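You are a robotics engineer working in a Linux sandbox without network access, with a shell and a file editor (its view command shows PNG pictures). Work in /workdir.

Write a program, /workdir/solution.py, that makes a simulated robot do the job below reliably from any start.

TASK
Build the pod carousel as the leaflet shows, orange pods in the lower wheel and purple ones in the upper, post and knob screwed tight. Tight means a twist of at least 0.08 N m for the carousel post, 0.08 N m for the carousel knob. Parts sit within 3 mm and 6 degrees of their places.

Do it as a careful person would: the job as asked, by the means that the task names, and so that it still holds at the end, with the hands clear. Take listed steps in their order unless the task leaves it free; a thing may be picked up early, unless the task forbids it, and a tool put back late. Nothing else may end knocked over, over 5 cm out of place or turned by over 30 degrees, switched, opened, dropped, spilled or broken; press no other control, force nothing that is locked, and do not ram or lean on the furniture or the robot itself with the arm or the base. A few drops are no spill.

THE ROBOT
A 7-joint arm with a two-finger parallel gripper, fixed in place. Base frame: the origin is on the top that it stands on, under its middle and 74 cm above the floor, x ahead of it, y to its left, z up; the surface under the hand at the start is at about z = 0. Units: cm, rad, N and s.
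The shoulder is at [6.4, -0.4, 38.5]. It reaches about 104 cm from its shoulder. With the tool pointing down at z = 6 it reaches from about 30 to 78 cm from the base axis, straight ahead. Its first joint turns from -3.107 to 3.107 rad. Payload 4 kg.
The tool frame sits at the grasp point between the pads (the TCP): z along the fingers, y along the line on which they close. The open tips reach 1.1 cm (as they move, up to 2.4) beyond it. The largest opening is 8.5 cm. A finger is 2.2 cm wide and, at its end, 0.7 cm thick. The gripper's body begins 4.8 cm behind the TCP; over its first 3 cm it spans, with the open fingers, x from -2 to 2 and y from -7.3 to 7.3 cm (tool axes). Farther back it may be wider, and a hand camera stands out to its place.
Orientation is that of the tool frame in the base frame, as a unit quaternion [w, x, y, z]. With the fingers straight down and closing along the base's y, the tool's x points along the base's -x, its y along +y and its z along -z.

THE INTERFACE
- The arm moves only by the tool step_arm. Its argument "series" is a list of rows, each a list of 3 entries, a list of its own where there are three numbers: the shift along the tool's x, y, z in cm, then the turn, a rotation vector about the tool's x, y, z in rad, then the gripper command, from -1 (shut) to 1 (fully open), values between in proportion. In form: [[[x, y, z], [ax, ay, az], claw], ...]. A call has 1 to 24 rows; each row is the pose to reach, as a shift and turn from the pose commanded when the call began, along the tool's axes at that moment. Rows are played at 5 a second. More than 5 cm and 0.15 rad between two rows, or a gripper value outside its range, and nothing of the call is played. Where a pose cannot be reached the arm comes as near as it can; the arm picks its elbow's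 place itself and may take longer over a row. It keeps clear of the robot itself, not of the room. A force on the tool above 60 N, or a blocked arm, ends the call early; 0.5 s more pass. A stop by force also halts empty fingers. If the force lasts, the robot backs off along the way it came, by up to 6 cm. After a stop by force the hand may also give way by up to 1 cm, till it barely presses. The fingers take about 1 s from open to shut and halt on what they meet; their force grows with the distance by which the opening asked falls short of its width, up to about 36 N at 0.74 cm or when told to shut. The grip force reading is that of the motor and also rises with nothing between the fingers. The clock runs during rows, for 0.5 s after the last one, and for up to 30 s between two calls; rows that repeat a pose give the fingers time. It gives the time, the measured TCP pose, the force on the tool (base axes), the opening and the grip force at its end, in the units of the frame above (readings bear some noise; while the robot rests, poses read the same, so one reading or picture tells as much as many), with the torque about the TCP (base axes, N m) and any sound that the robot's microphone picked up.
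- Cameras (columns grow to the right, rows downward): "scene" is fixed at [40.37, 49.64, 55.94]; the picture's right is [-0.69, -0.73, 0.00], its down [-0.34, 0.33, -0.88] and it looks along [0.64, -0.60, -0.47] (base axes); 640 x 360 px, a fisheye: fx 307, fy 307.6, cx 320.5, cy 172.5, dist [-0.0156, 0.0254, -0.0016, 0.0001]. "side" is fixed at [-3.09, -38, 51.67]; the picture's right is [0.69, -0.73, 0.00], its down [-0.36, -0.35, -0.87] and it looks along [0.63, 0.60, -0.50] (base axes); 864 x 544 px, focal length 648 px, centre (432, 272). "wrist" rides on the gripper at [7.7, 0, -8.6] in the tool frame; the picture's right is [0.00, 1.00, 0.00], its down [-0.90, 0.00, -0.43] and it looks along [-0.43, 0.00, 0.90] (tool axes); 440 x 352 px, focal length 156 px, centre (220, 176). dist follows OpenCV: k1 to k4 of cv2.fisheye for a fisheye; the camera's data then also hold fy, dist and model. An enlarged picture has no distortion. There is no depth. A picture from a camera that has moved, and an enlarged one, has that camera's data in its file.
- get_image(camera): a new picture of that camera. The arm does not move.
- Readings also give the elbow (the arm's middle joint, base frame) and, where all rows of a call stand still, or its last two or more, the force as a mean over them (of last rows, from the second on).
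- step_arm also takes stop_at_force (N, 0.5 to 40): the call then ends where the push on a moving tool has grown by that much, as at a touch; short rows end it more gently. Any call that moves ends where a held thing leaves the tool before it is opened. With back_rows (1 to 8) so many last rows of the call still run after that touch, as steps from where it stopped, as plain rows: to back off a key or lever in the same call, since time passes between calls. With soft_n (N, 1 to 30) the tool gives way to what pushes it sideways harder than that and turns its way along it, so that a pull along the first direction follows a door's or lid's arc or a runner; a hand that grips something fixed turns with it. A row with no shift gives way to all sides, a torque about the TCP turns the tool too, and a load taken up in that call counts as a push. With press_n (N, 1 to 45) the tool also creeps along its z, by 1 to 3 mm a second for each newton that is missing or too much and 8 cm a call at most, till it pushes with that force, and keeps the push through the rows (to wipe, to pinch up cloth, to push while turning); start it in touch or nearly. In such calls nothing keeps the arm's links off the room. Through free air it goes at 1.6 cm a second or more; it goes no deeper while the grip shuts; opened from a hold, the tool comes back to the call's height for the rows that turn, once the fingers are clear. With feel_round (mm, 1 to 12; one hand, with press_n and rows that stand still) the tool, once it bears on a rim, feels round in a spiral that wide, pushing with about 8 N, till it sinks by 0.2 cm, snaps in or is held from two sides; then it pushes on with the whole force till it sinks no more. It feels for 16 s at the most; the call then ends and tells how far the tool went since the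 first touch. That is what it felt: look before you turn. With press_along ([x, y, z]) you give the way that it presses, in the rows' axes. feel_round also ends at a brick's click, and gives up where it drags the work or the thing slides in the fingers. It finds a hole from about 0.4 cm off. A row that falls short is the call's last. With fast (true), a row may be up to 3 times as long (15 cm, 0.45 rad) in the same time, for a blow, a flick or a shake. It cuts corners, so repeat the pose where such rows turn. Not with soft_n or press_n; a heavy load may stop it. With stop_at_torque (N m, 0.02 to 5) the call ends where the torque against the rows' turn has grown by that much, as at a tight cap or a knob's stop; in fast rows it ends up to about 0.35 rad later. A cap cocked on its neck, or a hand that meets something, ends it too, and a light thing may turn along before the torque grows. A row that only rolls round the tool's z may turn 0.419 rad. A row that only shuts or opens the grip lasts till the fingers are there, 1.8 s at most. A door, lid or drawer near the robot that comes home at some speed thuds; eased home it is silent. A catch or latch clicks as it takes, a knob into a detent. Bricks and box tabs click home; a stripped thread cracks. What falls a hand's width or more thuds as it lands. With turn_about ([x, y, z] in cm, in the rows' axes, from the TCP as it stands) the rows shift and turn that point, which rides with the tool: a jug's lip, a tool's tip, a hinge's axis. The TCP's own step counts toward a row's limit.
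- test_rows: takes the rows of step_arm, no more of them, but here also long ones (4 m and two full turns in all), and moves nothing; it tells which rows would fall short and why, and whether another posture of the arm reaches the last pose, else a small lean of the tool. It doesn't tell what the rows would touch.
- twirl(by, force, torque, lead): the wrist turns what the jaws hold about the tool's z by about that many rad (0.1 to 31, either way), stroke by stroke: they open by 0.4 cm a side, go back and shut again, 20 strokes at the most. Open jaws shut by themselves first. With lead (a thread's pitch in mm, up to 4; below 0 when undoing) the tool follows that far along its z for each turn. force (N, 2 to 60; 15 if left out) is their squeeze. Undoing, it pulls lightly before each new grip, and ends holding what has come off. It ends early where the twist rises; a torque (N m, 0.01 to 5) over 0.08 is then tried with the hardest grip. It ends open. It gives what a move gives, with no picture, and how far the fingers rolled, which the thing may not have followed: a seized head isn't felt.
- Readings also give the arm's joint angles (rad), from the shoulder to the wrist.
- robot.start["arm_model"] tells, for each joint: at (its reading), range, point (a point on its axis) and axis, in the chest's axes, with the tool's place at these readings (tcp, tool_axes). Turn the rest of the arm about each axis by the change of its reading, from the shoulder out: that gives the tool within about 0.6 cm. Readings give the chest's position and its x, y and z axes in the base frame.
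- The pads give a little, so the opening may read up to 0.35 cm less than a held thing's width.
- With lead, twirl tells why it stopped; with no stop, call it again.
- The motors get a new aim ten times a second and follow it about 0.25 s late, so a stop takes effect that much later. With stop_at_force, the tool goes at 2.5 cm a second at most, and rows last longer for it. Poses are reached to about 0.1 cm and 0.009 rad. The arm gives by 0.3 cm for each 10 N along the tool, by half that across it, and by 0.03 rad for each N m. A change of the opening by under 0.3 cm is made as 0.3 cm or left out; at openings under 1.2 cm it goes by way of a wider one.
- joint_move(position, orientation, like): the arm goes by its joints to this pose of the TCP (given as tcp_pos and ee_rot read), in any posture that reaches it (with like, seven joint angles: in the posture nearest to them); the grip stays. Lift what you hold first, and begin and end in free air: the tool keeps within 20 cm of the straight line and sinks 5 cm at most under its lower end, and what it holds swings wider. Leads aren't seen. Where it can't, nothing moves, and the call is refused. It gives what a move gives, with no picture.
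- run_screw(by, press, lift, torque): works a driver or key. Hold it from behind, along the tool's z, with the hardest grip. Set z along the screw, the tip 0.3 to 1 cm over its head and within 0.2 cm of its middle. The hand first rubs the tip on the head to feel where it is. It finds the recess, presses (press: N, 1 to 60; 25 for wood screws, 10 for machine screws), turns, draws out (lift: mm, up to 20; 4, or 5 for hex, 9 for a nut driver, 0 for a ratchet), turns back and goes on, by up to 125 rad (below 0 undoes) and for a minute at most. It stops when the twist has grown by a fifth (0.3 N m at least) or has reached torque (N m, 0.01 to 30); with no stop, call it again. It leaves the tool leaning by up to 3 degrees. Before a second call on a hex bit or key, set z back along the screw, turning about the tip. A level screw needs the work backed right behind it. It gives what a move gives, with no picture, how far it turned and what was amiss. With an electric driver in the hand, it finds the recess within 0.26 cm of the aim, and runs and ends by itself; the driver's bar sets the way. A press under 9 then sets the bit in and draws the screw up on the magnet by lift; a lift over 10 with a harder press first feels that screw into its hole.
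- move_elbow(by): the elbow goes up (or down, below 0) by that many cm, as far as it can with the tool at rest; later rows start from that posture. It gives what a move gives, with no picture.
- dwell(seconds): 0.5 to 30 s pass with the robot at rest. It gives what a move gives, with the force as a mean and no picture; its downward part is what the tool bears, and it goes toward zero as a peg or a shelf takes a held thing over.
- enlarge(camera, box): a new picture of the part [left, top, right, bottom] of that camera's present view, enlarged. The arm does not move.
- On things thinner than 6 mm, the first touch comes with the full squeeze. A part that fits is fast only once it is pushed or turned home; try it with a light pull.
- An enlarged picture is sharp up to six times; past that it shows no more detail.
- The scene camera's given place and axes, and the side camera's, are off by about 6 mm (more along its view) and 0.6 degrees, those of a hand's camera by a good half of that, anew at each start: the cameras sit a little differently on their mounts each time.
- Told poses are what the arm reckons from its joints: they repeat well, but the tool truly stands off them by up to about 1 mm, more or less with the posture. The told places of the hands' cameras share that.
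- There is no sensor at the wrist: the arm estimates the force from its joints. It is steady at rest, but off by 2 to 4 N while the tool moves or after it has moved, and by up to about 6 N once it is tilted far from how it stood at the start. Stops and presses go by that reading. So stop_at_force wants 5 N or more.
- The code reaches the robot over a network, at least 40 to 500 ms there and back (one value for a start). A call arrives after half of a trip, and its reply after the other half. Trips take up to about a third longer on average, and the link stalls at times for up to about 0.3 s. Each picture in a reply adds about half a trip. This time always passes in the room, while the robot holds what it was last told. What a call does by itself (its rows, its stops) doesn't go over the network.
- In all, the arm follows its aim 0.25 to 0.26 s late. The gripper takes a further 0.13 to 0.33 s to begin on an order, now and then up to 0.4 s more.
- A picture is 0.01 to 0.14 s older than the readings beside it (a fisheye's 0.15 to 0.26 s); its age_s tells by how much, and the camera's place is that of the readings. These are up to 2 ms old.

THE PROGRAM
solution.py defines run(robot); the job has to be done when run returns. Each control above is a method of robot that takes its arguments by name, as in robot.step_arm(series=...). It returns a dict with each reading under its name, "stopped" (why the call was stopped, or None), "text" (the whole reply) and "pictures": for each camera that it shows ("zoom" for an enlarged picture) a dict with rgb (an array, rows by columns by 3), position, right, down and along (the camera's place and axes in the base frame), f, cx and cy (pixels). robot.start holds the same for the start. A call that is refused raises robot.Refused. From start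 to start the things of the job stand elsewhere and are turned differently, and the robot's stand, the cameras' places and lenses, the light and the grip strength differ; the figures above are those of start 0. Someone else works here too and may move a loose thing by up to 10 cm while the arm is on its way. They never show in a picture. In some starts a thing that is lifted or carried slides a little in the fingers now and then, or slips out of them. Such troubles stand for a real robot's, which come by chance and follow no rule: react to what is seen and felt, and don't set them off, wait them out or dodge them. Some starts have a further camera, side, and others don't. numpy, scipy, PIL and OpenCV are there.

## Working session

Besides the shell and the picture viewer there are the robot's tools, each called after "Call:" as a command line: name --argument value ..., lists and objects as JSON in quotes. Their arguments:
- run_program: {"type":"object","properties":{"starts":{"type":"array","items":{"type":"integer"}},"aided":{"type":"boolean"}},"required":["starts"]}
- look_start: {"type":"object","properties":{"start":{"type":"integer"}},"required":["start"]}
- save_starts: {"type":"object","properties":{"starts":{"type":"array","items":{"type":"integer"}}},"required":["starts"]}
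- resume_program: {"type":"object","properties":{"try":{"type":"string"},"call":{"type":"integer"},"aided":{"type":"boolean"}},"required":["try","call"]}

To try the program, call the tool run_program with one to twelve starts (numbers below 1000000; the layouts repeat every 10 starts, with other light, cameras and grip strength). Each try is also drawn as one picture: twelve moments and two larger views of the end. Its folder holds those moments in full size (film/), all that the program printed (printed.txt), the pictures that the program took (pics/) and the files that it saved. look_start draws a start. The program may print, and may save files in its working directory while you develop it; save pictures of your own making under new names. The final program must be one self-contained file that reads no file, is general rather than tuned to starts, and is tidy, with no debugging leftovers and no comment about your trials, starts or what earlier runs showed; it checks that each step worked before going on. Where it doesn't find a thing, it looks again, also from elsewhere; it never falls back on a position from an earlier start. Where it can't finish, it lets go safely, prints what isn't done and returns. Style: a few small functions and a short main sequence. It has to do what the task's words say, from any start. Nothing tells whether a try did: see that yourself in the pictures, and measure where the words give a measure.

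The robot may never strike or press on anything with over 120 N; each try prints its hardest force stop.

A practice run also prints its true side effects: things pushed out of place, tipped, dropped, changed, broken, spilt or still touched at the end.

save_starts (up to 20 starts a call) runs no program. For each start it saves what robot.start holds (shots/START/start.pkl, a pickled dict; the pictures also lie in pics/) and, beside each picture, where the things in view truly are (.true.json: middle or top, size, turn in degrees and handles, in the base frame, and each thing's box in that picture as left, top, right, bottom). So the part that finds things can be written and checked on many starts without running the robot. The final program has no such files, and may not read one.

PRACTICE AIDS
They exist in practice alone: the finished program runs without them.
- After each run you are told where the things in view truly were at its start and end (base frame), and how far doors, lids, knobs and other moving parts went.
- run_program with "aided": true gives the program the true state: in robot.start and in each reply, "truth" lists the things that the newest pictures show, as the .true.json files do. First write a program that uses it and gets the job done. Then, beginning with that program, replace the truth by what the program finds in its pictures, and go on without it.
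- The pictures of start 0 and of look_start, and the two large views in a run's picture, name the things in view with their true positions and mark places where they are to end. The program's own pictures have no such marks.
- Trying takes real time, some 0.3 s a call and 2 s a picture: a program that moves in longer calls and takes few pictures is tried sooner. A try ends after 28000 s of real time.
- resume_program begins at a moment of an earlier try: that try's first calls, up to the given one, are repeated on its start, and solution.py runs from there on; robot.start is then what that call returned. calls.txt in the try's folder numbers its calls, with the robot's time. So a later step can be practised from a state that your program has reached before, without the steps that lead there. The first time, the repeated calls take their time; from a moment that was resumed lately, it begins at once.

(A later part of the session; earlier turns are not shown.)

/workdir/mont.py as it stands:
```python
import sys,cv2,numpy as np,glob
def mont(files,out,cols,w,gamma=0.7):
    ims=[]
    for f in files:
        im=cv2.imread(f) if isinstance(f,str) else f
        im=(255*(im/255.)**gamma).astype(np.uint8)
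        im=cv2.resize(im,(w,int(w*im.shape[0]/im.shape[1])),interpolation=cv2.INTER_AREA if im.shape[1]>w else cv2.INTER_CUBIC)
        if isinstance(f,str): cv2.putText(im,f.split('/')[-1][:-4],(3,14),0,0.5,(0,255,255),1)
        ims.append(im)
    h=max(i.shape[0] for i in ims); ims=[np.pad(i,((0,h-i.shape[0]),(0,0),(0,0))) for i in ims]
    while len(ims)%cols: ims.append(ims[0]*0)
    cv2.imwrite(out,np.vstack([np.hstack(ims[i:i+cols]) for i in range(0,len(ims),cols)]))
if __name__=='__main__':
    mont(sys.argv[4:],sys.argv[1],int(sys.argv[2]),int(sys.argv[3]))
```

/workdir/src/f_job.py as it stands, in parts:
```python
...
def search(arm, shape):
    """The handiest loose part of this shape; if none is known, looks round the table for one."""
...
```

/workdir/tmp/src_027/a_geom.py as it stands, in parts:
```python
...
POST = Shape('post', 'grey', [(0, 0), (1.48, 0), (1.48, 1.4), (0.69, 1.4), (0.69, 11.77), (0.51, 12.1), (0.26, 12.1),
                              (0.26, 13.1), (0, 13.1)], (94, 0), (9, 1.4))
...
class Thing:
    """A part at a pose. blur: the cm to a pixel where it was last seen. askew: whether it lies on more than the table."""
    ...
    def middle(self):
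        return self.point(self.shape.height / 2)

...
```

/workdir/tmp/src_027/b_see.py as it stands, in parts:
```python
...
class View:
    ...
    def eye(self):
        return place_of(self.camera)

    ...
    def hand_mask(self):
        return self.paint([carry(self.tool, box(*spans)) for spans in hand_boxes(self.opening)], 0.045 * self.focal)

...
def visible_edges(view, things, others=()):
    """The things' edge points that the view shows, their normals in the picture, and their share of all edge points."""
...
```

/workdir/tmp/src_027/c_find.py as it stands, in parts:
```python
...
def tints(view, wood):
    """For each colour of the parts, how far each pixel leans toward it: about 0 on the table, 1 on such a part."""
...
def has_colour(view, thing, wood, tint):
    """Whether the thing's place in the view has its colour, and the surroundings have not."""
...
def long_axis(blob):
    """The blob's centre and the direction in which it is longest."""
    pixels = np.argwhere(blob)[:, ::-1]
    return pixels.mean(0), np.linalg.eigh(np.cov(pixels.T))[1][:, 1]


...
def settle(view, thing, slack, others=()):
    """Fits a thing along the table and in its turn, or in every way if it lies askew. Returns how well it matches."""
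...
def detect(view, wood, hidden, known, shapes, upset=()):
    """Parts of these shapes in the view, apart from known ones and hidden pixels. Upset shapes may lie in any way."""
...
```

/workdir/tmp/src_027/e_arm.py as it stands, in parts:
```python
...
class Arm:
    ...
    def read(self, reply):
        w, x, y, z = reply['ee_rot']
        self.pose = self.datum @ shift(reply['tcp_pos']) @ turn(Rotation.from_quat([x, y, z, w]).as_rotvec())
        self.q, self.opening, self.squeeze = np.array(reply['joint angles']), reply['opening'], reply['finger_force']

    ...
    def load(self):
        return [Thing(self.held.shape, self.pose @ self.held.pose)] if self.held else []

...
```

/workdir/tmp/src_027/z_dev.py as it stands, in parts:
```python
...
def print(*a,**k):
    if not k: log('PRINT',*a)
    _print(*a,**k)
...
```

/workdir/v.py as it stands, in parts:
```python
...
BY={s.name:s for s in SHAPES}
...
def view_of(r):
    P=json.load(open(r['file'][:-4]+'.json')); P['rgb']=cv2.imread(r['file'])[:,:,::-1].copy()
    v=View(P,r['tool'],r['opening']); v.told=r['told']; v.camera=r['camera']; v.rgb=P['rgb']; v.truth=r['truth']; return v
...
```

```bash
cd /workdir; cat v.py; cat tmp/t25.py | head -40; cat src/z_dev.py
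```

```text
"""v.py RUN cols w pic pic...  -> tmp/a.png, pictures with the last/best fit drawn"""
exec(open('/workdir/dv.py').read())
BY={s.name:s for s in SHAPES}
import json
def load(run):
    d=glob.glob(f'/workdir/runs/{run}*')[0]; R=pickle.load(open(d+'/views.pkl','rb'))
    F=sorted([f for f in glob.glob(d+'/pics/*.png') if not os.path.basename(f).startswith('000')],key=lambda f:int(os.path.basename(f).split('_')[0]))
    F=[f for f in F if 'wrist' in f or 'zoom' in f]
    for r,f in zip(R,F[len(F)-len(R):]): r['file']=f
    return {r['pic']:r for r in R}
def view_of(r):
    P=json.load(open(r['file'][:-4]+'.json')); P['rgb']=cv2.imread(r['file'])[:,:,::-1].copy()
    v=View(P,r['tool'],r['opening']); v.told=r['told']; v.camera=r['camera']; v.rgb=P['rgb']; v.truth=r['truth']; return v
def things(L): return [Thing(BY[n],p) for n,p in L]
if __name__=='__main__':
    R=load(sys.argv[1]); ims=[]
    for a in sys.argv[4:]:
        r=R[int(a.rstrip('nb'))]; v=view_of(r); T=[]; m=0
        if r['fits'] and not a.endswith('n'):
            m,L,_=max(r['fits'],key=lambda f:f[0]) if a.endswith('b') else r['fits'][-1]; T=things(L)
        im=overlay(v,T,k=2); cv2.putText(im,f'{a} m{m:.2f}',(5,40),0,1.4,(0,255,255),3); ims.append(im)
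    mont(ims,'/workdir/tmp/a.png',int(sys.argv[2]),int(sys.argv[3]))
exec(open('dv.py').read())
import zlib
BY={s.name:s for s in SHAPES}
def restore(f):
    un=lambda v:Thing(BY[v[1]],v[2],**v[3]) if v[0]=='T' else BY[v[1]] if v[0]=='S' else {'list':list,'set':set}[v[1]](map(un,v[2])) if v[0]=='L' else v[1]
    arm=Arm.__new__(Arm); arm.room=Room.__new__(Room)
    for o,d in zip((arm,arm.room),pickle.loads(zlib.decompress(open(glob.glob(f)[0],'rb').read()))): o.__dict__.update({k:un(v) for k,v in d.items()})
    arm.room.table=arm.room.table>0; arm.room.floor=arm.room.floor>0; [o.__dict__.setdefault(k,[]) for o,k in((arm,"failed"),(arm.room,"missed"),(arm.room,"fallen"),(arm.room,"eyes"))]; return arm
def desc(T): return '%s yaw%d lean%d'%(T[:3,3].round(1),np.degrees(heading(np.cross(Z,T[:3,1]))),np.degrees(np.arctan2(T[2,0],-T[2,2])).round())
if __name__=='__main__':
    arm=restore('runs/011*/state_2_*'); p=search(arm,BEARING)
    for lim in (6,12,24,48):
        t0=time.time(); t,o=plan_grasp(arm,p,lim); r=arm.room.relief()
        print(lim,round(time.time()-t0,1),o and (desc(t),o,r.to_leaflet(carry(t,hand_points(round(o,1)))).min(),rate(r,t[None],o,7)))
    arm=restore('runs/011*/state_1_*'); p=search(arm,POST); s=table_seats(arm.room,p,0); print([(P[:2,3].round().tolist(),float(c.round(1))) for P,c in zip(s.poses[::12],s.costs[::12])])
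    arm.opening=2.2
    arm.aim=arm.pose=shift([45.89,-36.01,11.15])@pointing(heading(np.array([.6,-1.45])),64*DEG); arm.q=joints(arm.aim); print(arm.q)
    for yaw in(-105,29):
        t0=time.time(); st,w=arm.route(shift([46.5,-37.5,17.35])@pointing(yaw*DEG,0)); w0=np.vstack([joints(st),w])
        print(round(time.time()-t0,1),st[:3,3],[desc(tool_at(q)) for q in w],arm.room.relief().danger(carry(tool_at(np.linspace(w0[:-1],w0[1:],9).reshape(-1,7)),arm.body())))

# ---- development harness (never part of the final program)
import pickle, zlib, base64, time, traceback, io, json
np.set_printoptions(precision=2, suppress=True, linewidth=200)
NAMES={'carousel foot':FOOT,'carousel post':POST,'brass bearing':BEARING,'pod wheel':WHEEL,'spacer sleeve':SLEEVE,'carousel knob':KNOB,'hazelnut coffee pod':ORANGE,'espresso coffee pod':PURPLE}
class D: known=[]; n=CALL0; t=0; pic=0; truth=[]; f=None; views=[]; depth=0; arm=None; step=0; inject=0; held=None; count=-1
def log(*a):
    if D.f is None: D.f=open('trace.txt','w')
    print('%d %.0f'%(D.n,D.t),' '*D.depth,*a,file=D.f); D.f.flush()
def moved(T):
    for t in T:
        c=[k for k in D.known if k['name']==t['name']]
        k=min(c,key=lambda k:norm(np.subtract(k['centre'],t['centre']))) if c else None
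        d=norm(np.subtract(k['centre'],t['centre'])) if k else 99
        if t['name'] not in NAMES and 'leaflet' not in t['name']: continue
        if d>0.45 and t['centre'][2]<2.3 or d>.25 and 'foot' in t['name']:
            log('TRUTH',t['name'],t['centre'],'tilt',t.get('tilt'),'nearest known',k and k['centre']); D.known.insert(0,t)
            if k and len(c)==1 and 'pod' not in t['name']: D.known.remove(k)
class Proxy:
    def __init__(s,r): s._r=r; s.start=r.start; s.Refused=r.Refused
    def __getattr__(s,name):
        def call(**k):
            a=D.arm
            if D.inject and a and name in('joint_move','step_arm'):
                if a.held is not D.held: D.held=a.held; D.count=D.rng.integers(2,5) if a.held and D.rng.random()<D.inject else -1
                D.count-=1
                if D.count==0 and a.held and norm((a.load[0].middle-a.room.stack[0].middle)[:2])>13 and a.load[0].middle[2]<14:
                    log('INJECT drop',show(a.load[0]))
                    for c in((a.opening+1.2)/4.25-1,a.claw): s._r.step_arm(series=[[[0,0,0],[0,0,0],float(c)]]*2); D.n+=1
            try: r=getattr(s._r,name)(**k)
            except s._r.Refused as e:
                D.n+=1; log('REFUSED',name,np.array(k.get('position',0)),np.array(k.get('like',0)),D.arm.q,str(e)[:20]); raise
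            D.n+=1; D.t=r.get('time',D.t)
            if r.get('truth'): D.truth=r['truth']; moved(D.truth)
            if name in('get_image','enlarge'): D.pic+=1
            else:
                extra=' '.join(f'{a}={b}' for a,b in k.items() if a not in('series','position','orientation','like'))
                first=r['text'].split('\n')[0]
                note=(r['stopped'] or '')+(' | '+r['text'].split('time:')[0].replace('\n',' ')[:260] if not first.startswith('time') else '')
                if name=='twirl': note+=' rolled %s '%r.get('fingers rolled')+' '.join(l for l in r['text'].split('\n') if l.startswith(('torque','strokes','sound')))
                elif 'sound' in r['text'] or 'left the' in r['text']: note+=' ## '+' '.join(l for l in r['text'].split('\n') if 'sound' in l or 'left the' in l)
                log('.',name[:5],extra,'p',np.array(r['tcp_pos']),'F',np.array(r['contact_force']).round(1),'o',r['opening'],'g',r['finger_force'],note)
            if TEST and name=='twirl' and k['by']>0 and 'rose to the torque' in r['text']:
                log('TEST before',[(t['name'][9:],t['yaw']) for t in D.truth if 'carousel' in t['name']]); call(by=-0.7,force=40,torque=0.08,lead=-k['lead'])
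                log('TEST after',[(t['name'][9:],t['yaw']) for t in D.truth if 'carousel' in t['name']])
            return r
        return call
def desc(T): return 'yaw%d lean%d'%(np.degrees(heading(np.cross(Z,T[:3,1]))),np.degrees(np.arctan2(T[2,0],-T[2,2])).round())
def err(thing):
    c=[t for t in D.truth if NAMES.get(t['name']) is thing.shape]
    if not c: return ''
    t=min(c,key=lambda t:norm(thing.middle-t['centre']))
    return 'err%s tilt %.0f/%s'%(thing.middle-t['centre'],np.degrees(np.arccos(thing.pose[2,2].clip(-1,1))),t.get('tilt'))+(' yaw %.0f/%s'%(np.degrees(heading(thing.pose[:3,0]))%90,round(t['yaw']%90)) if thing.shape is WHEEL else '')
def show(v):
    if isinstance(v,Thing): return '<%s %s m%.2f>'%(v.shape.name,v.middle,v.match)
    if isinstance(v,Shape): return v.name
    if isinstance(v,Plan): return show(v.tool)+' o%.1f'%v.opening+('' if close(v.entry,v.tool) else ' from %s'%v.entry[:3,3])
    if isinstance(v,np.ndarray) and v.shape==(4,4): return '%s %s'%(v[:3,3],desc(v))
    if isinstance(v,(tuple,list)): return '('+', '.join(map(show,v[:8]))+')'
    if isinstance(v,(float,np.floating)): return '%.2f'%v
    if isinstance(v,(np.ndarray,int,bool,str,np.bool_)) or v is None: return str(v)[:60]
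    return ''
def traced(name,after=None):
    if name not in globals(): return
    f=globals()[name]
    def g(*a,**k):
        log(name,*filter(None,map(show,a))); D.depth+=1
        try: r=f(*a,**k)
        except Exception as e: D.depth-=1; log('!!',name,type(e).__name__,e); raise
        D.depth-=1
        if r is not None or after: log('=',name,show(r),after(r,*a) if after else '')
        return r
    globals()[name]=g
_pic=Arm.picture
def picture(self,*a,**k):
    v=_pic(self,*a,**k); v.number=D.pic
    D.views.append(dict(n=D.n,pic=D.pic,tool=v.tool,opening=v.opening,told=v.told,camera=v.camera,truth=D.truth,fits=[],step=D.step,
        load=[(t.shape.name,t.pose) for t in self.load],stack=[(t.shape.name,t.pose) for t in self.room.stack],loose=[(t.shape.name,t.pose) for t in self.room.loose],wood=self.room.wood)); v.record=D.views[-1]
    return v
Arm.picture=picture
_fit=fit
def fit(view,things,*a,**k):
    before=[(t.shape.name,t.pose) for t in things]
    m=_fit(view,things,*a,**k)
    if hasattr(view,'record'): view.record['fits'].append((m,[(t.shape.name,t.pose) for t in things],before))
    D.match=m
    return m
for _n in 'bring find_foot examine take set_aside screw mount release search plan_grasp plan_pull pull_out approach lower inspect insert in_the_way stand_clear let_down look_after look_round trace_carousel explain_askew'.split(): traced(_n)
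traced('calibrate',lambda r,arm,foot:'mount %s %s datum %.2f foot %s'%(arm.mount[:3,3],np.degrees(rotvec(arm.mount)),arm.datum[2,3],err(foot)))
traced('survey',lambda r,arm:'; '.join(map(show,arm.room.loose))+' leaflet %s'%[p[:2,3] for p in arm.room.leaflets])
traced('confirm',lambda r,*a:'pic%d m%.2f '%(D.pic,D.match)+(err(r) if r else ''))
check_hold=Arm.check_hold; traced('check_hold',lambda r,arm,*a:'pic%d hold %s axis %s '%(D.pic,arm.held.middle,arm.held.pose[:3,2])+err(arm.load[0])); Arm.check_hold=check_hold
_mh=Arm.possible_holds
def possible_holds(s,*a): r=_mh(s,*a); log('measure %.2f %.2f %.2f'%(r[0][0],r[1][0],max([x[0] for x in r[2:]] or [0]))); return r
Arm.possible_holds=possible_holds
for _n in('carousel_in_place','locate_carousel'): traced(_n,lambda r,arm,*a:'pic%d m%.2f %s '%(D.pic,D.match,arm.room.stack[0].pose[:2,3])+' '.join(err(t) for t in arm.room.stack if t.shape in(FOOT,WHEEL)))
_shows=shows
def shows(view,part,*a):
    r=_shows(view,part,*a); log('shows',part.shape.name,'%.2f'%D.match,err(part)); return r
class Pick(pickle.Pickler):
    def persistent_id(s,o): return o.name if isinstance(o,Shape) else None
    def reducer_override(s,o):
        return NotImplemented
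def dump(arm):
    pack=lambda v:('T',v.shape.name,v.pose,{k:w for k,w in v.__dict__.items() if k not in('shape','pose')}) if isinstance(v,Thing) else ('S',v.name) if isinstance(v,Shape) else ('L',type(v).__name__,[pack(w) for w in v]) if isinstance(v,(list,set)) else ('V',v.astype(np.float32) if isinstance(v,np.ndarray) and v.size>999 and v.dtype==float else v)
    return zlib.compress(pickle.dumps([{k:pack(v) for k,v in o.__dict__.items() if k not in('robot','room')} for o in(arm,arm.room)]))
def undump(b,arm):
    BY={s.name:s for s in SHAPES}
    un=lambda v:Thing(BY[v[1]],v[2],**v[3]) if v[0]=='T' else BY[v[1]] if v[0]=='S' else {'list':list,'set':set}[v[1]](map(un,v[2])) if v[0]=='L' else v[1]
    for o,d in zip((arm,arm.room),pickle.loads(zlib.decompress(b))): o.__dict__.update({k:un(v) for k,v in d.items()})
class Halt(BaseException): pass
_advance,_build=advance,build
def build(arm):
    D.arm=arm
    if STATE: undump(base64.b64decode(STATE),arm)
    _build(arm)
def advance(arm,shape,*a):
    if D.step!=len(arm.room.stack) and not arm.held:
        D.step=len(arm.room.stack); open('state_%d_call%d.bin'%(D.step,D.n),'wb').write(dump(arm))
    if D.step>UNTIL: raise Halt
    log('======== advance',D.step,shape.name,'cpu %.0f'%time.process_time())
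    return _advance(arm,shape,*a)
_print=print
def print(*a,**k):
    if not k: log('PRINT',*a)
    _print(*a,**k)
_run=run
def run(robot):
    D.known=list(robot.start.get('truth',[])); P=Proxy(robot)
    crc=0 if STATE else zlib.crc32(robot.start['pictures']['wrist']['rgb'].tobytes()); D.rng=np.random.default_rng(crc)
    D.inject=INJECT if crc%100<SHARE else 0; log('inject',D.inject)
    try: _run(P)
    except Halt: pass
    except Exception: print(traceback.format_exc()[-1500:])
    print('calls',D.n,'pics',D.pic,'time',D.t,'cpu %.0f'%time.process_time())
    pickle.dump(D.views,open('views.pkl','wb'))
```

```bash
cd /workdir; d=runs/033_start108; sed -n 56,175p $d/trace.txt | cut -c1-200; python v.py 033_start108 3 500 29b 30b 31n 32n 34n 36n
```

```text
59 148    . joint  p [50.18 46.79 11.96] F [ 0.2 -1.8 -2.3] o 1.36 g 20.9 
59 148    check_hold
60 148     measure 0.48 0.45 0.44
61 148     measure 0.47 0.45 0.44
61 148    = check_hold 0.00 pic27 hold [-0.35  0.    1.97] axis [-0.91  0.    0.4 ] err[ 0.1  -0.09  0.1 ] tilt 94/94
62 163    . step_ stop_at_force=10 p [50.15 46.82  5.26] F [ 0.2 -3.3 -2.2] o 1.36 g 21.0 
62 163   = bring ([54.02 42.79  1.57] yaw-46 lean-86, False) 
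62 163   check_hold
63 163    measure 0.51 0.46 0.46
63 163   = check_hold 0.00 pic28 hold [-0.35  0.    1.97] axis [-0.91  0.    0.4 ] err[ 0.17 -0.06  0.1 ] tilt 94/94
63 163   bring
63 163   = bring ([54.02 42.79  1.57] yaw-46 lean-86, True) 
63 163   lower [54.02 42.79  1.57] yaw-46 lean-86 -1.00 7
64 167    TRUTH carousel post [49.4, 47.6, 1.7] tilt 94 nearest known [28.0, 6.9, 1.1]
64 167    . step_ stop_at_force=7 p [50.16 46.81  3.45] F [-0.1 -2.8 -2. ] o 1.36 g 21.2 
65 170    TRUTH carousel post [49.4, 47.6, 1.1] tilt 94 nearest known [49.4, 47.6, 1.7]
65 170    . step_ stop_at_force=6 p [50.24 46.83  2.82] F [-0.5 -1.6 -1.1] o 1.36 g 21.0 stopped in row 9: the force on the tool changed by as much as was asked; the commanded pose now lies on the row
65 170   = lower 0.05 
65 170   release 7.00
66 171    . step_  p [50.19 46.74  2.84] F [-0.5 -0.7 -2. ] o 2.2 g 0.1 
67 172    . step_  p [50.12 46.81  9.78] F [ 1.6 -0.9 -1.9] o 2.2 g 0.1 
67 172  ======== advance 1 post cpu 40
67 172  in_the_way
67 172  approach post None
67 172   search post
67 172   = search <post [49.5  47.5   1.12] m0.50> 
67 172   plan_grasp <post [49.5  47.5   1.12] m0.50> 6
67 172   = plan_grasp [49.41 47.59  2.87] yaw133 lean-30 o3.0 
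68 178   . joint  p [47.71 45.29  7.12] F [-0.4 -2.6 -1.6] o 2.2 g 0.0 
69 182   . joint  p [49.37 47.62  9.79] F [-0.7 -0.3 -1. ] o 2.2 g 0.1 
70 184   . step_  p [49.37 47.61  9.77] F [-0.7 -0.3 -1. ] o 3.0 g 0.1 
70 184   confirm <post [49.5  47.5   1.12] m0.50>
72 184   = confirm <post [50.51 46.56  1.12] m0.33> pic30 m0.33 err[ 1.11 -1.04  0.02] tilt 94/94
72 184   plan_grasp <post [50.51 46.56  1.12] m0.33> 6
72 184   = plan_grasp [50.6  46.47  2.87] yaw-46 lean-30 o3.0 
73 190   . joint  p [47.09 44.39  6.16] F [ 0.4 -4.  -1.4] o 3.0 g 0.0 
74 194   . joint  p [50.59 46.45  9.75] F [ 0.1 -2.3 -2.6] o 3.0 g 0.1 
74 194   confirm <post [50.51 46.56  1.12] m0.33>
76 194   = confirm None pic32 m0.10 
76 194   examine <post [50.51 46.56  1.12] m0.33> ()
77 197    . joint  p [46.53 49.91 16.76] F [ 0.7 -2.8 -0.7] o 3.0 g 0.0 
77 197    confirm <post [50.51 46.56  1.12] m0.33>
79 197    = confirm None pic34 m0.04 
80 202    . joint  p [41.8  53.86 13.18] F [ 1.8 -3.3 -3.2] o 3.0 g 0.0 
80 202    confirm <post [50.51 46.56  1.12] m0.33>
82 202    = confirm None pic36 m0.05 
82 202   search post
82 202    look_round [50.5 46.5  0. ] post
83 207     . joint  p [48.04 48.59 23.09] F [ 0.4 -1.5 -2. ] o 3.0 g 0.1 
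85 207    look_round [51.5 63.5  0. ] post
86 215     . joint  p [39.02 58.94 22.91] F [ 1.2 -2.4 -0.5] o 3.0 g 0.1 
88 215    look_round [67.5 47.5  0. ] post
89 223     . joint  p [65.22 34.45 22.8 ] F [ 1.2 -0.4 -0.9] o 3.0 g 0.0 
91 223    look_round [33.5 47.5  0. ] post
92 231     . joint  p [46.75 47.53 22.88] F [-1.1 -1.8 -1.2] o 3.0 g 0.3 
94 231    look_round [48.5 29.5  0. ] post
95 236     . joint  p [61.05 24.89 22.84] F [ 1.7 -1.4 -0.8] o 3.0 g 0.1 
97 236    look_round [31.5 30.5  0. ] post
98 241     . joint  p [44.7  30.53 22.85] F [ 0.6 -3.2 -0.8] o 3.0 g 0.0 
100 241    look_round [68.5 64.5  0. ] post
101 250     . joint  p [62.15 53.45 19.48] F [ 1.  0. -2.] o 3.0 g 0.1 
103 250    look_round [58.5 15.5  0. ] post
104 254     . joint  p [55.99 13.41 23.07] F [ 1.7 -1.6 -1.6] o 3.0 g 0.1 
106 254    look_round [83.5 41.5  0. ] post
107 260     . joint  p [73.78 33.36 19.44] F [ 0.1 -0.9 -1.2] o 3.0 g 0.1 
109 260    look_round [84.5 58.5  0. ] post
110 264     . joint  p [73.4  49.24 25.16] F [ 3.1  0.8 -2.1] o 3.0 g 0.0 
112 264    look_round [40.5 11.5  0. ] post
113 269     . joint  p [60.97 28.31 23.71] F [-1.  -0.8 -0.8] o 3.0 g 0.0 
114 271     . joint  p [38.25 10.64 26.36] F [-0.6 -2.4 -0.8] o 3.0 g 0.1 
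116 271    look_round [81.5 24.5  0. ] post
117 278     . joint  p [54.87 15.84 24.2 ] F [-0.3 -1.1 -1. ] o 3.0 g 0.1 
118 280     . joint  p [69.04 19.93 22.82] F [-0.4 -1.1 -0.7] o 3.0 g 0.0 
120 280    look_round [14.5 29.5  0. ] post
121 289     . joint  p [40.58 34.88 24.52] F [ 0.9 -3.2 -0.5] o 3.0 g 0.0 
122 291     . joint  p [13.3  27.43 26.35] F [-0.7 -4.6 -1.9] o 3.0 g 0.0 
124 291    look_round [23.5  6.5  0. ] post
125 297     . joint  p [21.04 16.69 26.46] F [-1.2 -2.7  0.9] o 3.0 g 0.1 
126 299     . joint  p [21.32  5.71 26.32] F [ 0.9 -3.  -2. ] o 3.0 g 0.0 
128 299    look_round [97.5 31.5  0. ] post
129 305     . joint  p [47.01 14.48 23.84] F [ 1.2 -1.1 -1.9] o 3.0 g 0.1 
130 308     . joint  p [69.09 21.85 21.36] F [-0.1 -1.4 -1.2] o 3.0 g 0.0 
131 310     . joint  p [85.59 27.13 19.47] F [ 1.7 -0.1 -2.1] o 3.0 g 0.1 
133 310    look_round [44.5 -5.5  0. ] post
134 315     . joint  p [68.61  6.06 20.95] F [-0.1 -2.5  0.6] o 3.0 g 0.1 
135 317     . joint  p [42.16 -5.51 26.31] F [ 0.9 -3.7 -1.2] o 3.0 g 0.0 
137 317   = search <post [ 14.19 -31.43   1.12] m0.37> 
137 317   plan_grasp <post [ 14.19 -31.43   1.12] m0.37> 24
137 317   examine <post [ 14.19 -31.43   1.12] m0.37> ([54.67 43.07 21.4 ], [47.72 48.9  21.8 ])
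138 327    . joint  p [ 36.49 -17.98  24.72] F [ 1.7 -2.5 -1.8] o 3.0 g 0.1 
139 330    . joint  p [ 26.67 -26.83  23.98] F [ 1.6 -1.4 -2.3] o 3.0 g 0.0 
139 330    confirm <post [ 14.19 -31.43   1.12] m0.37>
141 330    = confirm <post [ 15.47 -29.97   1.12] m0.34> pic70 m0.34 err[-33.93 -77.57   0.02] tilt 94/94
141 330   = examine <post [ 15.47 -29.97   1.12] m0.34> 
141 330   plan_grasp <post [ 15.47 -29.97   1.12] m0.34> 48
141 330   examine <post [ 15.47 -29.97   1.12] m0.34> ([54.67 43.07 21.4 ], [47.72 48.9  21.8 ], [ 19.41 -29.53  32.63])
142 339    . joint  p [ 30.89 -29.94   9.94] F [ 0.9 -4.2 -1.7] o 3.0 g 0.0 
143 340    . step_  p [ 30.87 -29.99   7.22] F [-0.9 -5.  -1.9] o 3.0 g 0.1 
143 340    confirm <post [ 15.47 -29.97   1.12] m0.34>
145 340    = confirm None pic72 m0.21 
146 352    . joint  p [ 32.07 -16.01  16.22] F [ 0.3 -3.6 -0.8] o 3.0 g 0.1 
146 352    confirm <post [ 15.47 -29.97   1.12] m0.34>
148 352    = confirm None pic74 m0.22 
148 352   search post
148 352   = search <post [ 18.84 -34.45   1.12] m0.35> 
148 352   plan_pull <post [ 18.84 -34.45   1.12] m0.35>
148 352   = plan_pull [ 18.75 -34.61   2.78] yaw59 lean8 o8.0 from [ 16.25 -38.94   2.78] 
149 362   . step_  p [ 32.08 -16.04  43.96] F [ 2.1 -3.6 -1.5] o 3.0 g 0.1 
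150 375   . joint  p [24.83 -0.64 36.11] F [ 1.7 -2.7 -2. ] o 3.0 g 0.1 
151 377   . joint  p [ 27.29 -19.99  41.27] F [ 1.3 -0.8 -1.9] o 3.0 g 0.2 
152 379   . joint  p [ 16.24 -38.94  43.91] F [ 0.5 -0.4 -1.6] o 3.0 g 0.1 
153 383   . step_  p [ 16.28 -38.89   9.73] F [ 1.7 -0.9 -1.8] o 3.0 g 0.1 
154 385   . step_  p [ 16.29 -38.9    9.75] F [ 1.7 -0.9 -1.7] o 8.04 g 0.1 
154 385   confirm <post [ 18.84 -34.45   1.12] m0.35>
156 385   = confirm None pic76 m0.20 
156 385   examine <post [ 18.84 -34.45   1.12] m0.35> ([54.67 43.07 21.4 ], [47.72 48.9  21.8 ], [ 19.41 -29.53  32.63], [ 27.52 -29.97  18.32], [ 29.53 -18.17  27.33])
157 395    . step_  p [ 16.26 -38.91  43.97] F [ 1.3  0.  -2.2] o 8.04 g 0.1 
158 398    . joint  p [25.12 -0.06 39.63] F [ 1.4  0.  -0.3] o 8.04 g 0.1 
159 410    . joint  p [ 25.43 -22.97  43.97] F [-0.4 -1.3 -2.6] o 8.04 g 0.1 
160 412    . step_  p [ 25.42 -22.94  23.94] F [-0.1 -1.4 -1. ] o 8.04 g 0.0 
```

View /workdir/tmp/a.png

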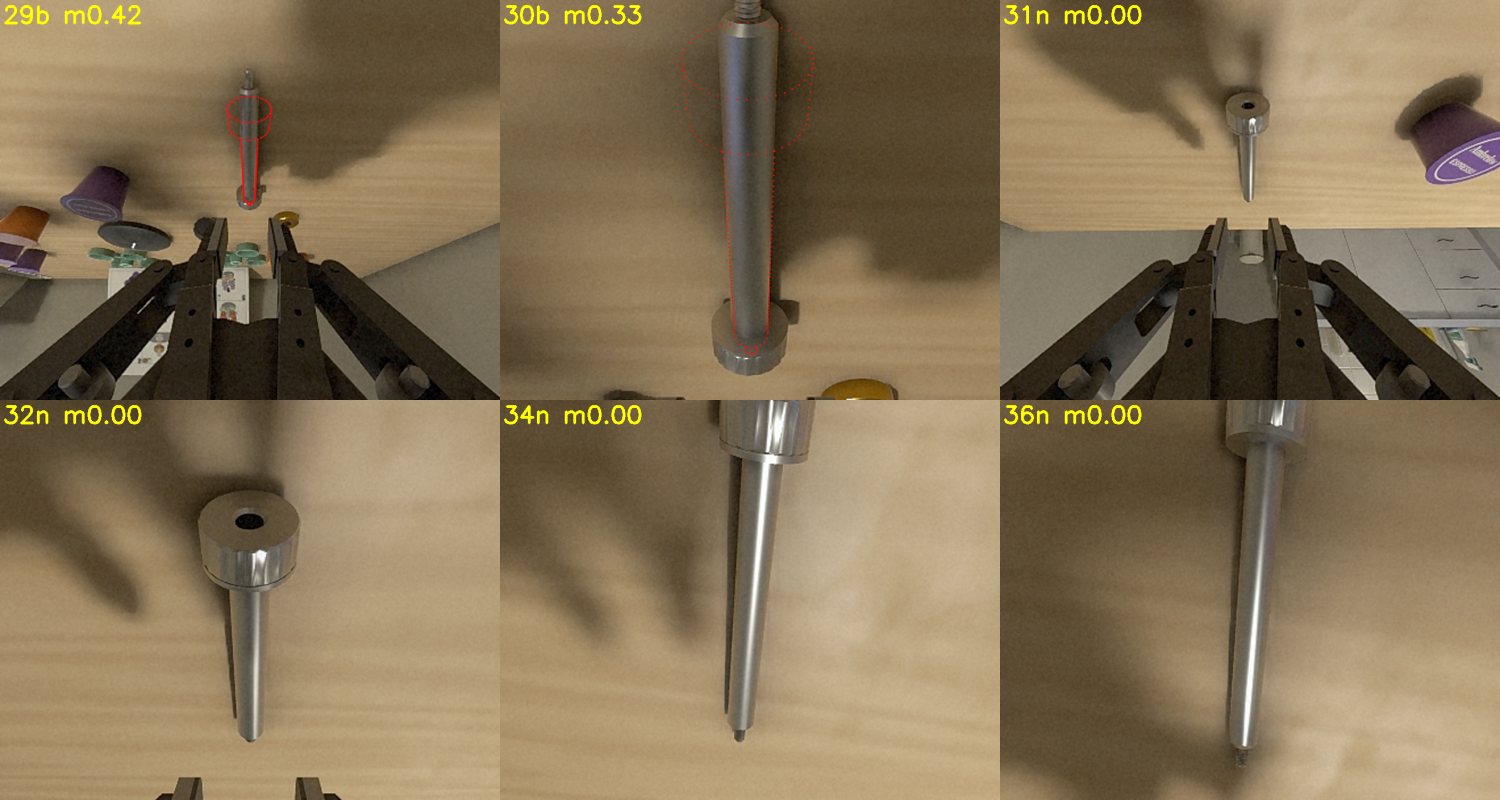

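```bash
cd /workdir; export OMP_NUM_THREADS=1; cat dv.py | head -30; cat > tmp/t90.py <<'EOF'
exec(open('/workdir/lib.py').read())
R=load('033_start108')
_g=guesses
def guesses(view,blob,shape,tilt):
    r=_g(view,blob,shape,tilt)
    if shape is POST and tilt==94 and blob.sum()>200: print('   blob',blob.sum(),long_axis(blob)[0].round(),[ (t.middle.round(1), t.pose[:2,2].round(1)) for t in r]); D_.extend(r)
    return r
for p in (29,31,33,35,37,38):
    D_=[]
    r=R[p]; v=view_of(r); tr=[t for t in r['truth'] if t['name']=='carousel post']
    print(p,'eye',v.eye.round(1),'focal',v.focal,tr and tr[0]['centre'],[(n,Thing(BY[n],P).middle.round(1),P[:2,2].round(1)) for n,P in r['loose'] if n=='post'])
    f=detect(v,r['wood'],v.hand_mask(),[],[POST],{POST})
    print('  tried',[(t.middle.round(1),t.pose[:2,2].round(1),round(t.match,2)) for t in D_])
    print('  found',[(t.middle.round(1),t.pose[:2,2].round(1),round(t.match,2)) for t in f])
    true=Thing(POST,[P for n,P in R[29]['loose'] if n=='post'][0])
    settle(v,true,0.3); print('  true pose match',round(settle(v,true,0.1),2),true.middle.round(1),'share',round(visible_edges(v,[true])[2],2), has_colour(v,true,r['wood'],tints(v,r['wood'])))
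EOF
python tmp/t90.py
```

```text
import glob,pickle,sys,time,os
exec(''.join(open(f).read() for f in sorted(glob.glob('/workdir/src/[a-y]_*.py'))))
from mont import mont
np.set_printoptions(precision=3,suppress=True,linewidth=170)
def mkview(e,mount=np.eye(4)):
    T=shift(e['p']); T[:3,:3]=e['R']; v=View(e['pic'],T,e['opening'],mount); v.rgb=e['pic']['rgb']; v.truth=e['truth']; v.tag=e['tag']; return v
def overlay(v,things,others=(),k=2,crop=False,col=(0,0,255)):
    im=cv2.resize(v.rgb[:,:,::-1],None,fx=k,fy=k,interpolation=cv2.INTER_CUBIC); U=[]
    for t in things:
        P,n,_=visible_edges(v,[t],[o for o in list(things)+list(others) if o is not t]); u=(v.project(P)+.5)*k-.5; U.append(u)
        for x in u: cv2.circle(im,tuple((x*16).astype(int)),14,col,-1,cv2.LINE_AA,4)
    if crop:
        U=np.vstack(U); c=(U.max(0)+U.min(0))/2; h=int((U.max(0)-U.min(0)).max()/2+15); im=cv2.getRectSubPix(im,(2*h,2*h),tuple(c))
    return im
NAMES={'carousel foot':FOOT,'carousel post':POST,'brass bearing':BEARING,'pod wheel':WHEEL,'spacer sleeve':SLEEVE,'carousel knob':KNOB,'hazelnut coffee pod':ORANGE,'espresso coffee pod':PURPLE}
def logs(s): return pickle.load(open(f'/workdir/runs/008_start{s}/log.pkl','rb'))
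STARTS=(21,22,24,25,26,27,29)
29 eye [41.9 55.7 13.5] focal 156.0 [49.4, 47.6, 1.1] [('post', array([49.5, 47.5,  1.1]), array([-0.7,  0.7]))]
   blob 620 [217. 121.] [(array([49.7, 47.1,  1.1]), array([ 0.7, -0.7]))]
   blob 783 [113. 208.] []
   blob 382 [102. 206.] []
   blob 401 [122. 209.] []
   blob 860 [112. 207.] []
   blob 423 [101. 206.] []
   blob 437 [122. 209.] []
   blob 4507 [413. 245.] []
   blob 2006 [422. 266.] []
   blob 2501 [406. 228.] []
   blob 1233 [ 19. 262.] []
   blob 606 [ 10. 275.] []
   blob 627 [ 28. 250.] []
  tried [(array([50.8, 46.2,  1.1]), array([ 0.7, -0.7]), 0.42)]
  found [(array([50.8, 46.2,  1.1]), array([ 0.7, -0.7]), 0.42)]
  true pose match 0.55 [49.5 47.6  1.1] share 1.0 True
31 eye [58.1 38.4 13.4] focal 156.0 [49.4, 47.6, 1.1] [('post', array([50.5, 46.6,  1.1]), array([ 0.7, -0.7]))]
   blob 695 [219. 130.] [(array([49.4, 47.5,  1.1]), array([-0.7,  0.7])), (array([50.1, 46.7,  1.1]), array([ 0.7, -0.7]))]
   blob 5286 [ 45. 233.] []
   blob 3068 [ 20. 245.] []
   blob 2218 [ 79. 217.] []
   blob 6830 [391. 233.] []
   blob 2848 [353. 215.] []
   blob 3982 [418. 246.] []
   blob 314 [262.  35.] []
   blob 1263 [274.  76.] [(array([52.1, 40.6,  1.1]), array([-0.5, -0.9])), (array([52.8, 41.7,  1.1]), array([0.5, 0.9]))]
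   blob 658 [262.  80.] []
   blob 605 [288.  72.] []
   blob 5800 [ 46. 231.] []
   blob 3443 [ 20. 241.] []
   blob 2357 [ 84. 215.] []
   blob 7210 [389. 232.] []
   blob 2995 [349. 214.] []
   blob 4215 [417. 245.] []
   blob 1224 [216. 232.] []
   blob 613 [215. 247.] []
   blob 611 [217. 218.] []
  tried [(array([49.4, 47.6,  1.1]), array([-0.7,  0.7]), 0.44), (array([50.1, 47.3,  1.1]), array([ 0.7, -0.7]), 0.28), (array([52.4, 40.4,  1.1]), array([-0.4, -0.9]), 0.12), (array([54. , 43.7,  1.1]), array([0.4, 0.9]), 0.13)]
  found [(array([49.4, 47.6,  1.1]), array([-0.7,  0.7]), 0.44)]
  true pose match 0.44 [49.4 47.6  1.1] share 1.0 True
33 eye [54.6 42.9 21.5] focal 156.0 [49.4, 47.6, 1.1] [('post', array([50.5, 46.6,  1.1]), array([ 0.7, -0.7]))]
   blob 1190 [221.  44.] []
   blob 510 [218.  80.] [(array([49.3, 47.6,  1.1]), array([ 0.7, -0.7])), (array([48.5, 48.5,  1.1]), array([-0.7,  0.7]))]
   blob 11529 [ 57. 207.] []
   blob 6228 [ 25. 221.] []
   blob 5301 [ 95. 191.] []
   blob 252 [167. 185.] [(array([40.7, 70. ,  1.1]), array([ 0.7, -0.7])), (array([39.9, 70.8,  1.1]), array([-0.7,  0.7]))]
   blob 4815 [239.  49.] []
   blob 2370 [234.  74.] []
   blob 2445 [244.  24.] []
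   blob 3043 [250.  48.] []
   blob 783 [293.  49.] []
   blob 458 [292.  60.] [(array([46.7, 40.8,  1.1]), array([-0.9, -0.4])), (array([48. , 41.4,  1.1]), array([0.9, 0.4]))]
   blob 321 [295.  34.] []
   blob 26603 [209. 208.] []
   blob 13668 [ 73. 203.] []
   blob 12840 [354. 214.] []
  tried [(array([49.5, 48. ,  1.1]), array([ 0.7, -0.7]), 0.34), (array([49.7, 47.7,  1.1]), array([-0.7,  0.7]), 0.59), (array([38.4, 71.8,  1.1]), array([ 0.8, -0.6]), 0.3), (array([39.8, 70.4,  1.1]), array([-0.7,  0.8]), 0.29), (array([47.2, 41.3,  1.1]), array([-0.9, -0.5]), 0.14), (array([47.8, 40. ,  1.1]), array([0.9, 0.5]), 0.14)]
  found [(array([49.7, 47.7,  1.1]), array([-0.7,  0.7]), 0.59)]
  true pose match 0.59 [49.7 47.7  1.1] share 0.76 True
35 eye [47.6 48.7 21.9] focal 156.0 [49.4, 47.6, 1.1] [('post', array([50.5, 46.6,  1.1]), array([ 0.7, -0.7]))]
   blob 1100 [219.  57.] [(array([49. , 48. ,  1.1]), array([-0.7,  0.7])), (array([50. , 47. ,  1.1]), array([ 0.7, -0.7]))]
   blob 6642 [ 41. 225.] []
   blob 3610 [ 18. 238.] []
   blob 3032 [ 67. 210.] []
   blob 1554 [266. 129.] []
   blob 702 [248. 124.] []
   blob 852 [281. 133.] [(array([36.9, 45.6,  1.1]), array([-1. ,  0.2])), (array([42. , 44.6,  1.1]), array([ 1. , -0.2]))]
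   blob 8029 [ 54. 220.] []
   blob 4639 [ 23. 232.] []
   blob 3390 [ 95. 205.] []
   blob 1314 [217. 230.] []
   blob 662 [216. 245.] []
   blob 652 [218. 215.] [(array([35.6, 59.3,  1.1]), array([ 0.8, -0.6]))]
   blob 5515 [393. 239.] []
   blob 2260 [356. 220.] []
   blob 3255 [419. 252.] []
  tried [(array([49.6, 47.8,  1.1]), array([-0.7,  0.7]), 0.42), (array([49.5, 48. ,  1.1]), array([ 0.7, -0.7]), 0.33), (array([36.9, 44.9,  1.1]), array([-1. ,  0.2]), 0.08), (array([44. , 44.8,  1.1]), array([ 1. , -0.2]), 0.1), (array([35.7, 59.8,  1.1]), array([ 0.7, -0.7]), 0.21)]
  found [(array([49.6, 47.8,  1.1]), array([-0.7,  0.7]), 0.42)]
  true pose match 0.42 [49.6 47.8  1.1] share 0.88 True
37 eye [53.8 43.5 31.7] focal 274.5 [49.4, 47.6, 1.1] []
   blob 857 [433.  50.] []
   blob 424 [433.  65.] []
   blob 433 [432.  36.] []
   blob 1164 [323.  65.] [(array([54. , 32.1,  1.1]), array([ 0.5, -0.9])), (array([53.4, 33.3,  1.1]), array([-0.5,  0.9]))]
   blob 686 [318.  77.] [(array([51.6, 31.7,  1.1]), array([-1., -0.])), (array([55.5, 31.9,  1.1]), array([1., 0.]))]
   blob 478 [331.  47.] []
   blob 1044 [219. 217.] [(array([49.1, 47.9,  1.1]), array([-0.7,  0.7])), (array([50. , 47. ,  1.1]), array([ 0.7, -0.7]))]
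   blob 1238 [432.  41.] []
   blob 610 [432.  61.] []
   blob 628 [432.  22.] []
   blob 1422 [322.  65.] [(array([54.1, 32.2,  1.1]), array([ 0.5, -0.9])), (array([53.4, 33.4,  1.1]), array([-0.5,  0.9]))]
   blob 818 [317.  78.] [(array([51.8, 31. ,  1.1]), array([-0.9, -0.4])), (array([56.7, 32.9,  1.1]), array([0.9, 0.4]))]
   blob 604 [330.  47.] []
   blob 5190 [244. 238.] []
   blob 1970 [273. 267.] []
   blob 2949 [228. 216.] []
   blob 3369 [259. 247.] []
   blob 724 [296. 217.] [(array([44.4, 40.1,  1.1]), array([-1. ,  0.3])), (array([45.6, 39.8,  1.1]), array([ 1. , -0.3]))]
   blob 418 [299. 225.] [(array([43.9, 38.8,  1.1]), array([0.5, 0.8])), (array([43.3, 37.8,  1.1]), array([-0.5, -0.8]))]
   blob 306 [292. 205.] [(array([45. , 41.3,  1.1]), array([-0.7,  0.7]))]
   blob 633 [348. 234.] [(array([41.4, 37.1,  1.1]), array([-0.8, -0.6])), (array([41.5, 37.2,  1.1]), array([0.8, 0.6]))]
   blob 365 [336. 229.] [(array([41.8, 37.1,  1.1]), array([0.4, 0.9])), (array([41.2, 36. ,  1.1]), array([-0.4, -0.9]))]
   blob 268 [365. 241.] []
   blob 587 [ 43. 348.] []
   blob 324 [ 20. 348.] []
   blob 263 [ 72. 349.] []
  tried [(array([53.8, 31.9,  1.1]), array([ 0.6, -0.8]), 0.16), (array([52.6, 33.5,  1.1]), array([-0.6,  0.8]), 0.16), (array([50.1, 31.8,  1.1]), array([-1.,  0.]), 0.16), (array([57.8, 32.1,  1.1]), array([1. , 0.1]), 0.18), (array([50. , 47.5,  1.1]), array([-0.7,  0.7]), 0.57), (array([49.7, 47.8,  1.1]), array([ 0.7, -0.7]), 0.35), (array([53.8, 31.9,  1.1]), array([ 0.6, -0.8]), 0.16), (array([52.6, 33.5,  1.1]), array([-0.6,  0.8]), 0.16), (array([49.9, 30.6,  1.1]), array([-1. , -0.3]), 0.16), (array([57.7, 33.7,  1.1]), array([0.9, 0.4]), 0.2), (array([45.1, 40.1,  1.1]), array([-1. ,  0.3]), 0.09), (array([45.2, 39.9,  1.1]), array([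 0.9, -0.4]), 0.08), (array([42.4, 36.7,  1.1]), array([0.5, 0.9]), 0.23), (array([43.2, 35.7,  1.1]), array([-0.4, -0.9]), 0.16), (array([44.4, 42. ,  1.1]), array([-0.6,  0.8]), 0.11), (array([41.3, 36.6,  1.1]), array([-0.7, -0.7]), 0.14), (array([42.5, 37.5,  1.1]), array([0.7, 0.7]), 0.18), (array([42.4, 36.7,  1.1]), array([0.5, 0.9]), 0.23), (array([42.6, 35.4,  1.1]), array([-0.5, -0.9]), 0.16)]
  found [(array([50. , 47.5,  1.1]), array([-0.7,  0.7]), 0.57)]
  true pose match 0.57 [50.  47.5  1.1] share 1.0 True
38 eye [53.8 43.5 31.7] focal 156.0 [49.4, 47.6, 1.1] []
   blob 3551 [373.  24.] []
   blob 1886 [357.  30.] []
   blob 1665 [391.  17.] []
   blob 329 [278.  37.] [(array([54. , 32.1,  1.1]), array([ 0.5, -0.8])), (array([53.3, 33.3,  1.1]), array([-0.5,  0.8]))]
   blob 353 [219. 124.] [(array([49.9, 47. ,  1.1]), array([-0.7,  0.7])), (array([49.9, 47. ,  1.1]), array([ 0.7, -0.7]))]
   blob 6237 [ 44. 227.] []
   blob 3468 [ 19. 239.] []
   blob 2764 [ 74. 212.] []
   blob 3741 [372.  24.] []
   blob 1991 [355.  29.] []
   blob 1750 [391.  18.] []
   blob 443 [278.  37.] [(array([54. , 32.2,  1.1]), array([ 0.5, -0.9])), (array([53.3, 33.4,  1.1]), array([-0.5,  0.9]))]
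   blob 251 [275.  45.] [(array([51.6, 31.9,  1.1]), array([-1., -0.])), (array([55.5, 32. ,  1.1]), array([1., 0.]))]
   blob 1756 [234. 136.] []
   blob 803 [244. 152.] []
   blob 953 [225. 122.] []
   blob 1170 [241. 142.] []
   blob 559 [284. 130.] []
   blob 278 [271. 126.] [(array([45.8, 41.1,  1.1]), array([0.6, 0.8]))]
   blob 281 [296. 135.] []
   blob 8653 [ 44. 213.] []
   blob 5426 [ 18. 213.] []
   blob 3227 [ 87. 211.] []
   blob 1253 [216. 233.] []
   blob 626 [216. 247.] []
   blob 627 [217. 219.] []
   blob 4715 [400. 244.] []
   blob 1985 [370. 227.] []
   blob 2730 [422. 256.] []
  tried [(array([53.6, 32.2,  1.1]), array([ 0.6, -0.8]), 0.2), (array([52.9, 33.7,  1.1]), array([-0.5,  0.9]), 0.18), (array([49.9, 47.6,  1.1]), array([-0.7,  0.7]), 0.49), (array([49.9, 47.6,  1.1]), array([ 0.7, -0.7]), 0.34), (array([53.6, 32.2,  1.1]), array([ 0.6, -0.8]), 0.2), (array([52.9, 33.7,  1.1]), array([-0.5,  0.9]), 0.18), (array([49.3, 31.8,  1.1]), array([-1.,  0.]), 0.22), (array([55.8, 32. ,  1.1]), array([1. , 0.1]), 0.18), (array([45.7, 38.4,  1.1]), array([0.7, 0.7]), 0.17)]
  found [(array([49.9, 47.6,  1.1]), array([-0.7,  0.7]), 0.49)]
  true pose match 0.49 [49.9 47.6  1.1] share 1.0 True
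```

```bash
cd /workdir; d=runs/033_start108; sed -n 176,420p $d/trace.txt | grep -E "confirm <|= confirm|pull_out|= search|PRINT|take" | cut -c1-160 | head -50; python - <<'EOF'
import glob,re,numpy as np
from collections import defaultdict
T=defaultdict(list);F=defaultdict(list)
for f in glob.glob('/workdir/runs/0[123]*/trace.txt'):
    run=f.split('/')[-2]
    if int(run[:3])<16: continue
    for l in open(f):
        m=re.search(r'= confirm <([a-z ]+) \[.*?\] m([\d.]+)> pic(\d+) m[\d.]+ (err\[(.*?)\])?',l)
        if m:
            e=np.linalg.norm([float(x) for x in m[5].split()]) if m[5] else 99
            (T if e<0.9 else F)[m[1]].append((float(m[2]),run,m[3],round(e,1)))
for k in T:
    a=np.array([t[0] for t in T[k]]); print(k,len(a),np.percentile(a,[0,2,5,10,25,50]).round(2),'false',sorted(F[k])[-12:])
EOF
```

```text
160 412    confirm <post [ 18.84 -34.45   1.12] m0.35>
162 412    = confirm None pic78 m0.22 
164 423    confirm <post [ 18.84 -34.45   1.12] m0.35>
166 423    = confirm <post [ 19.23 -35.34   1.12] m0.36> pic80 m0.36 err[-30.17 -82.94   0.02] tilt 94/94
171 453   confirm <post [ 19.23 -35.34   1.12] m0.36>
173 453   = confirm <post [ 19.59 -34.97   1.12] m0.36> pic82 m0.36 err[-29.81 -82.57   0.02] tilt 94/94
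177 472   confirm <post [ 19.59 -34.97   1.12] m0.36>
179 472   = confirm None pic84 m0.26 
184 504    confirm <post [ 19.59 -34.97   1.12] m0.36>
186 504    = confirm None pic86 m0.18 
186 504    confirm <post [ 19.59 -34.97   1.12] m0.36>
188 504    = confirm None pic88 m0.17 
198 530   = search <post [ 19.17 -34.11   1.12] m0.33> 
203 557   confirm <post [ 19.17 -34.11   1.12] m0.33>
205 557   = confirm <post [ 19.22 -35.33   1.12] m0.36> pic94 m0.36 err[-30.18 -82.93   0.02] tilt 94/94
205 557  PRINT Trying again: found no hold on the post
205 557   = search <post [ 19.22 -35.33   1.12] m0.36> 
209 572   confirm <post [ 19.22 -35.33   1.12] m0.36>
211 572   = confirm <post [ 19.2  -35.34   1.12] m0.38> pic96 m0.38 err[-30.2  -82.94   0.02] tilt 94/94
211 572  pull_out <post [ 19.2  -35.34   1.12] m0.38> [ 19.07 -35.47   2.78] yaw45 lean8 o8.0 from [ 15.54 -39.01   2.78]
223 609   = search <post [ 15.45 -38.69   1.12] m0.35> 
224 617    confirm <post [ 15.45 -38.69   1.12] m0.35>
226 617    = confirm None pic100 m0.09 
228 629    confirm <post [ 15.45 -38.69   1.12] m0.35>
230 629    = confirm None pic102 m0.25 
230 629   = search <post [ 14.53 -31.11   1.12] m0.33> 
233 654    confirm <post [ 14.53 -31.11   1.12] m0.33>
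235 654    = confirm None pic104 m0.23 
235 654    confirm <post [ 14.53 -31.11   1.12] m0.33>
237 654    = confirm None pic106 m0.21 
244 682   = search <post [49.47 47.6   1.12] m0.56> 
246 691   confirm <post [49.47 47.6   1.12] m0.56>
248 691   = confirm <post [49.6  47.73  1.12] m0.39> pic110 m0.39 err[0.2  0.13 0.02] tilt 94/94
248 691  take <post [49.6  47.73  1.12] m0.39> [47.2  50.01  2.78] yaw-43 lean40 o3.0
263 728   = search <post [48.5  40.5   6.55] m0.50> 
267 736   confirm <post [48.5  40.5   6.55] m0.50>
269 736   = confirm <post [48.5  40.56  6.55] m0.56> pic114 m0.56 err[0.   0.06 0.05] tilt 0/0
269 736  take <post [48.5  40.56  6.55] m0.56> [48.5  40.56 10.35] yaw81 lean0 o3.0
297 930   = search <bearing [62.93 41.76  0.6 ] m0.73> 
299 935   confirm <bearing [62.93 41.76  0.6 ] m0.73>
301 935   = confirm <bearing [62.89 41.82  0.6 ] m0.68> pic120 m0.68 err[0.09 0.12 0.  ] tilt 0/0
301 935  take <bearing [62.89 41.82  0.6 ] m0.68> [62.31 41.95  2.73] yaw-12 lean30 o5.4
post 197 [0.34 0.35 0.37 0.39 0.43 0.47] false [(0.33, '033_start108', '30', np.float64(1.5)), (0.34, '033_start108', '70', np.float64(84.7)), (0.36, '033_start108', '80', np.float64(88.3)), (0.36, '033_start108', '82', np.float64(87.8)), (0.36, '033_start108', '94', np.float64(88.3)), (0.38, '033_start108', '96', np.float64(88.3))]
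bearing 113 [0.51 0.52 0.53 0.55 0.63 0.71] false []
wheel 158 [0.43 0.46 0.47 0.51 0.54 0.56] false []
orange pod 396 [0.44 0.5  0.54 0.57 0.64 0.7 ] false []
sleeve 93 [0.33 0.41 0.42 0.42 0.46 0.52] false []
purple pod 253 [0.5  0.52 0.58 0.6  0.63 0.68] false []
knob 131 [0.35 0.37 0.38 0.41 0.46 0.52] false [(0.34, '020_start109', '122', np.float64(8.0)), (0.4, '020_start107', '112', np.float64(8.1))]
```

```bash
cd /workdir; python v.py 033_start108 3 500 67b 69b 70b 95b 96b 110b
```

```text
(no output)
```

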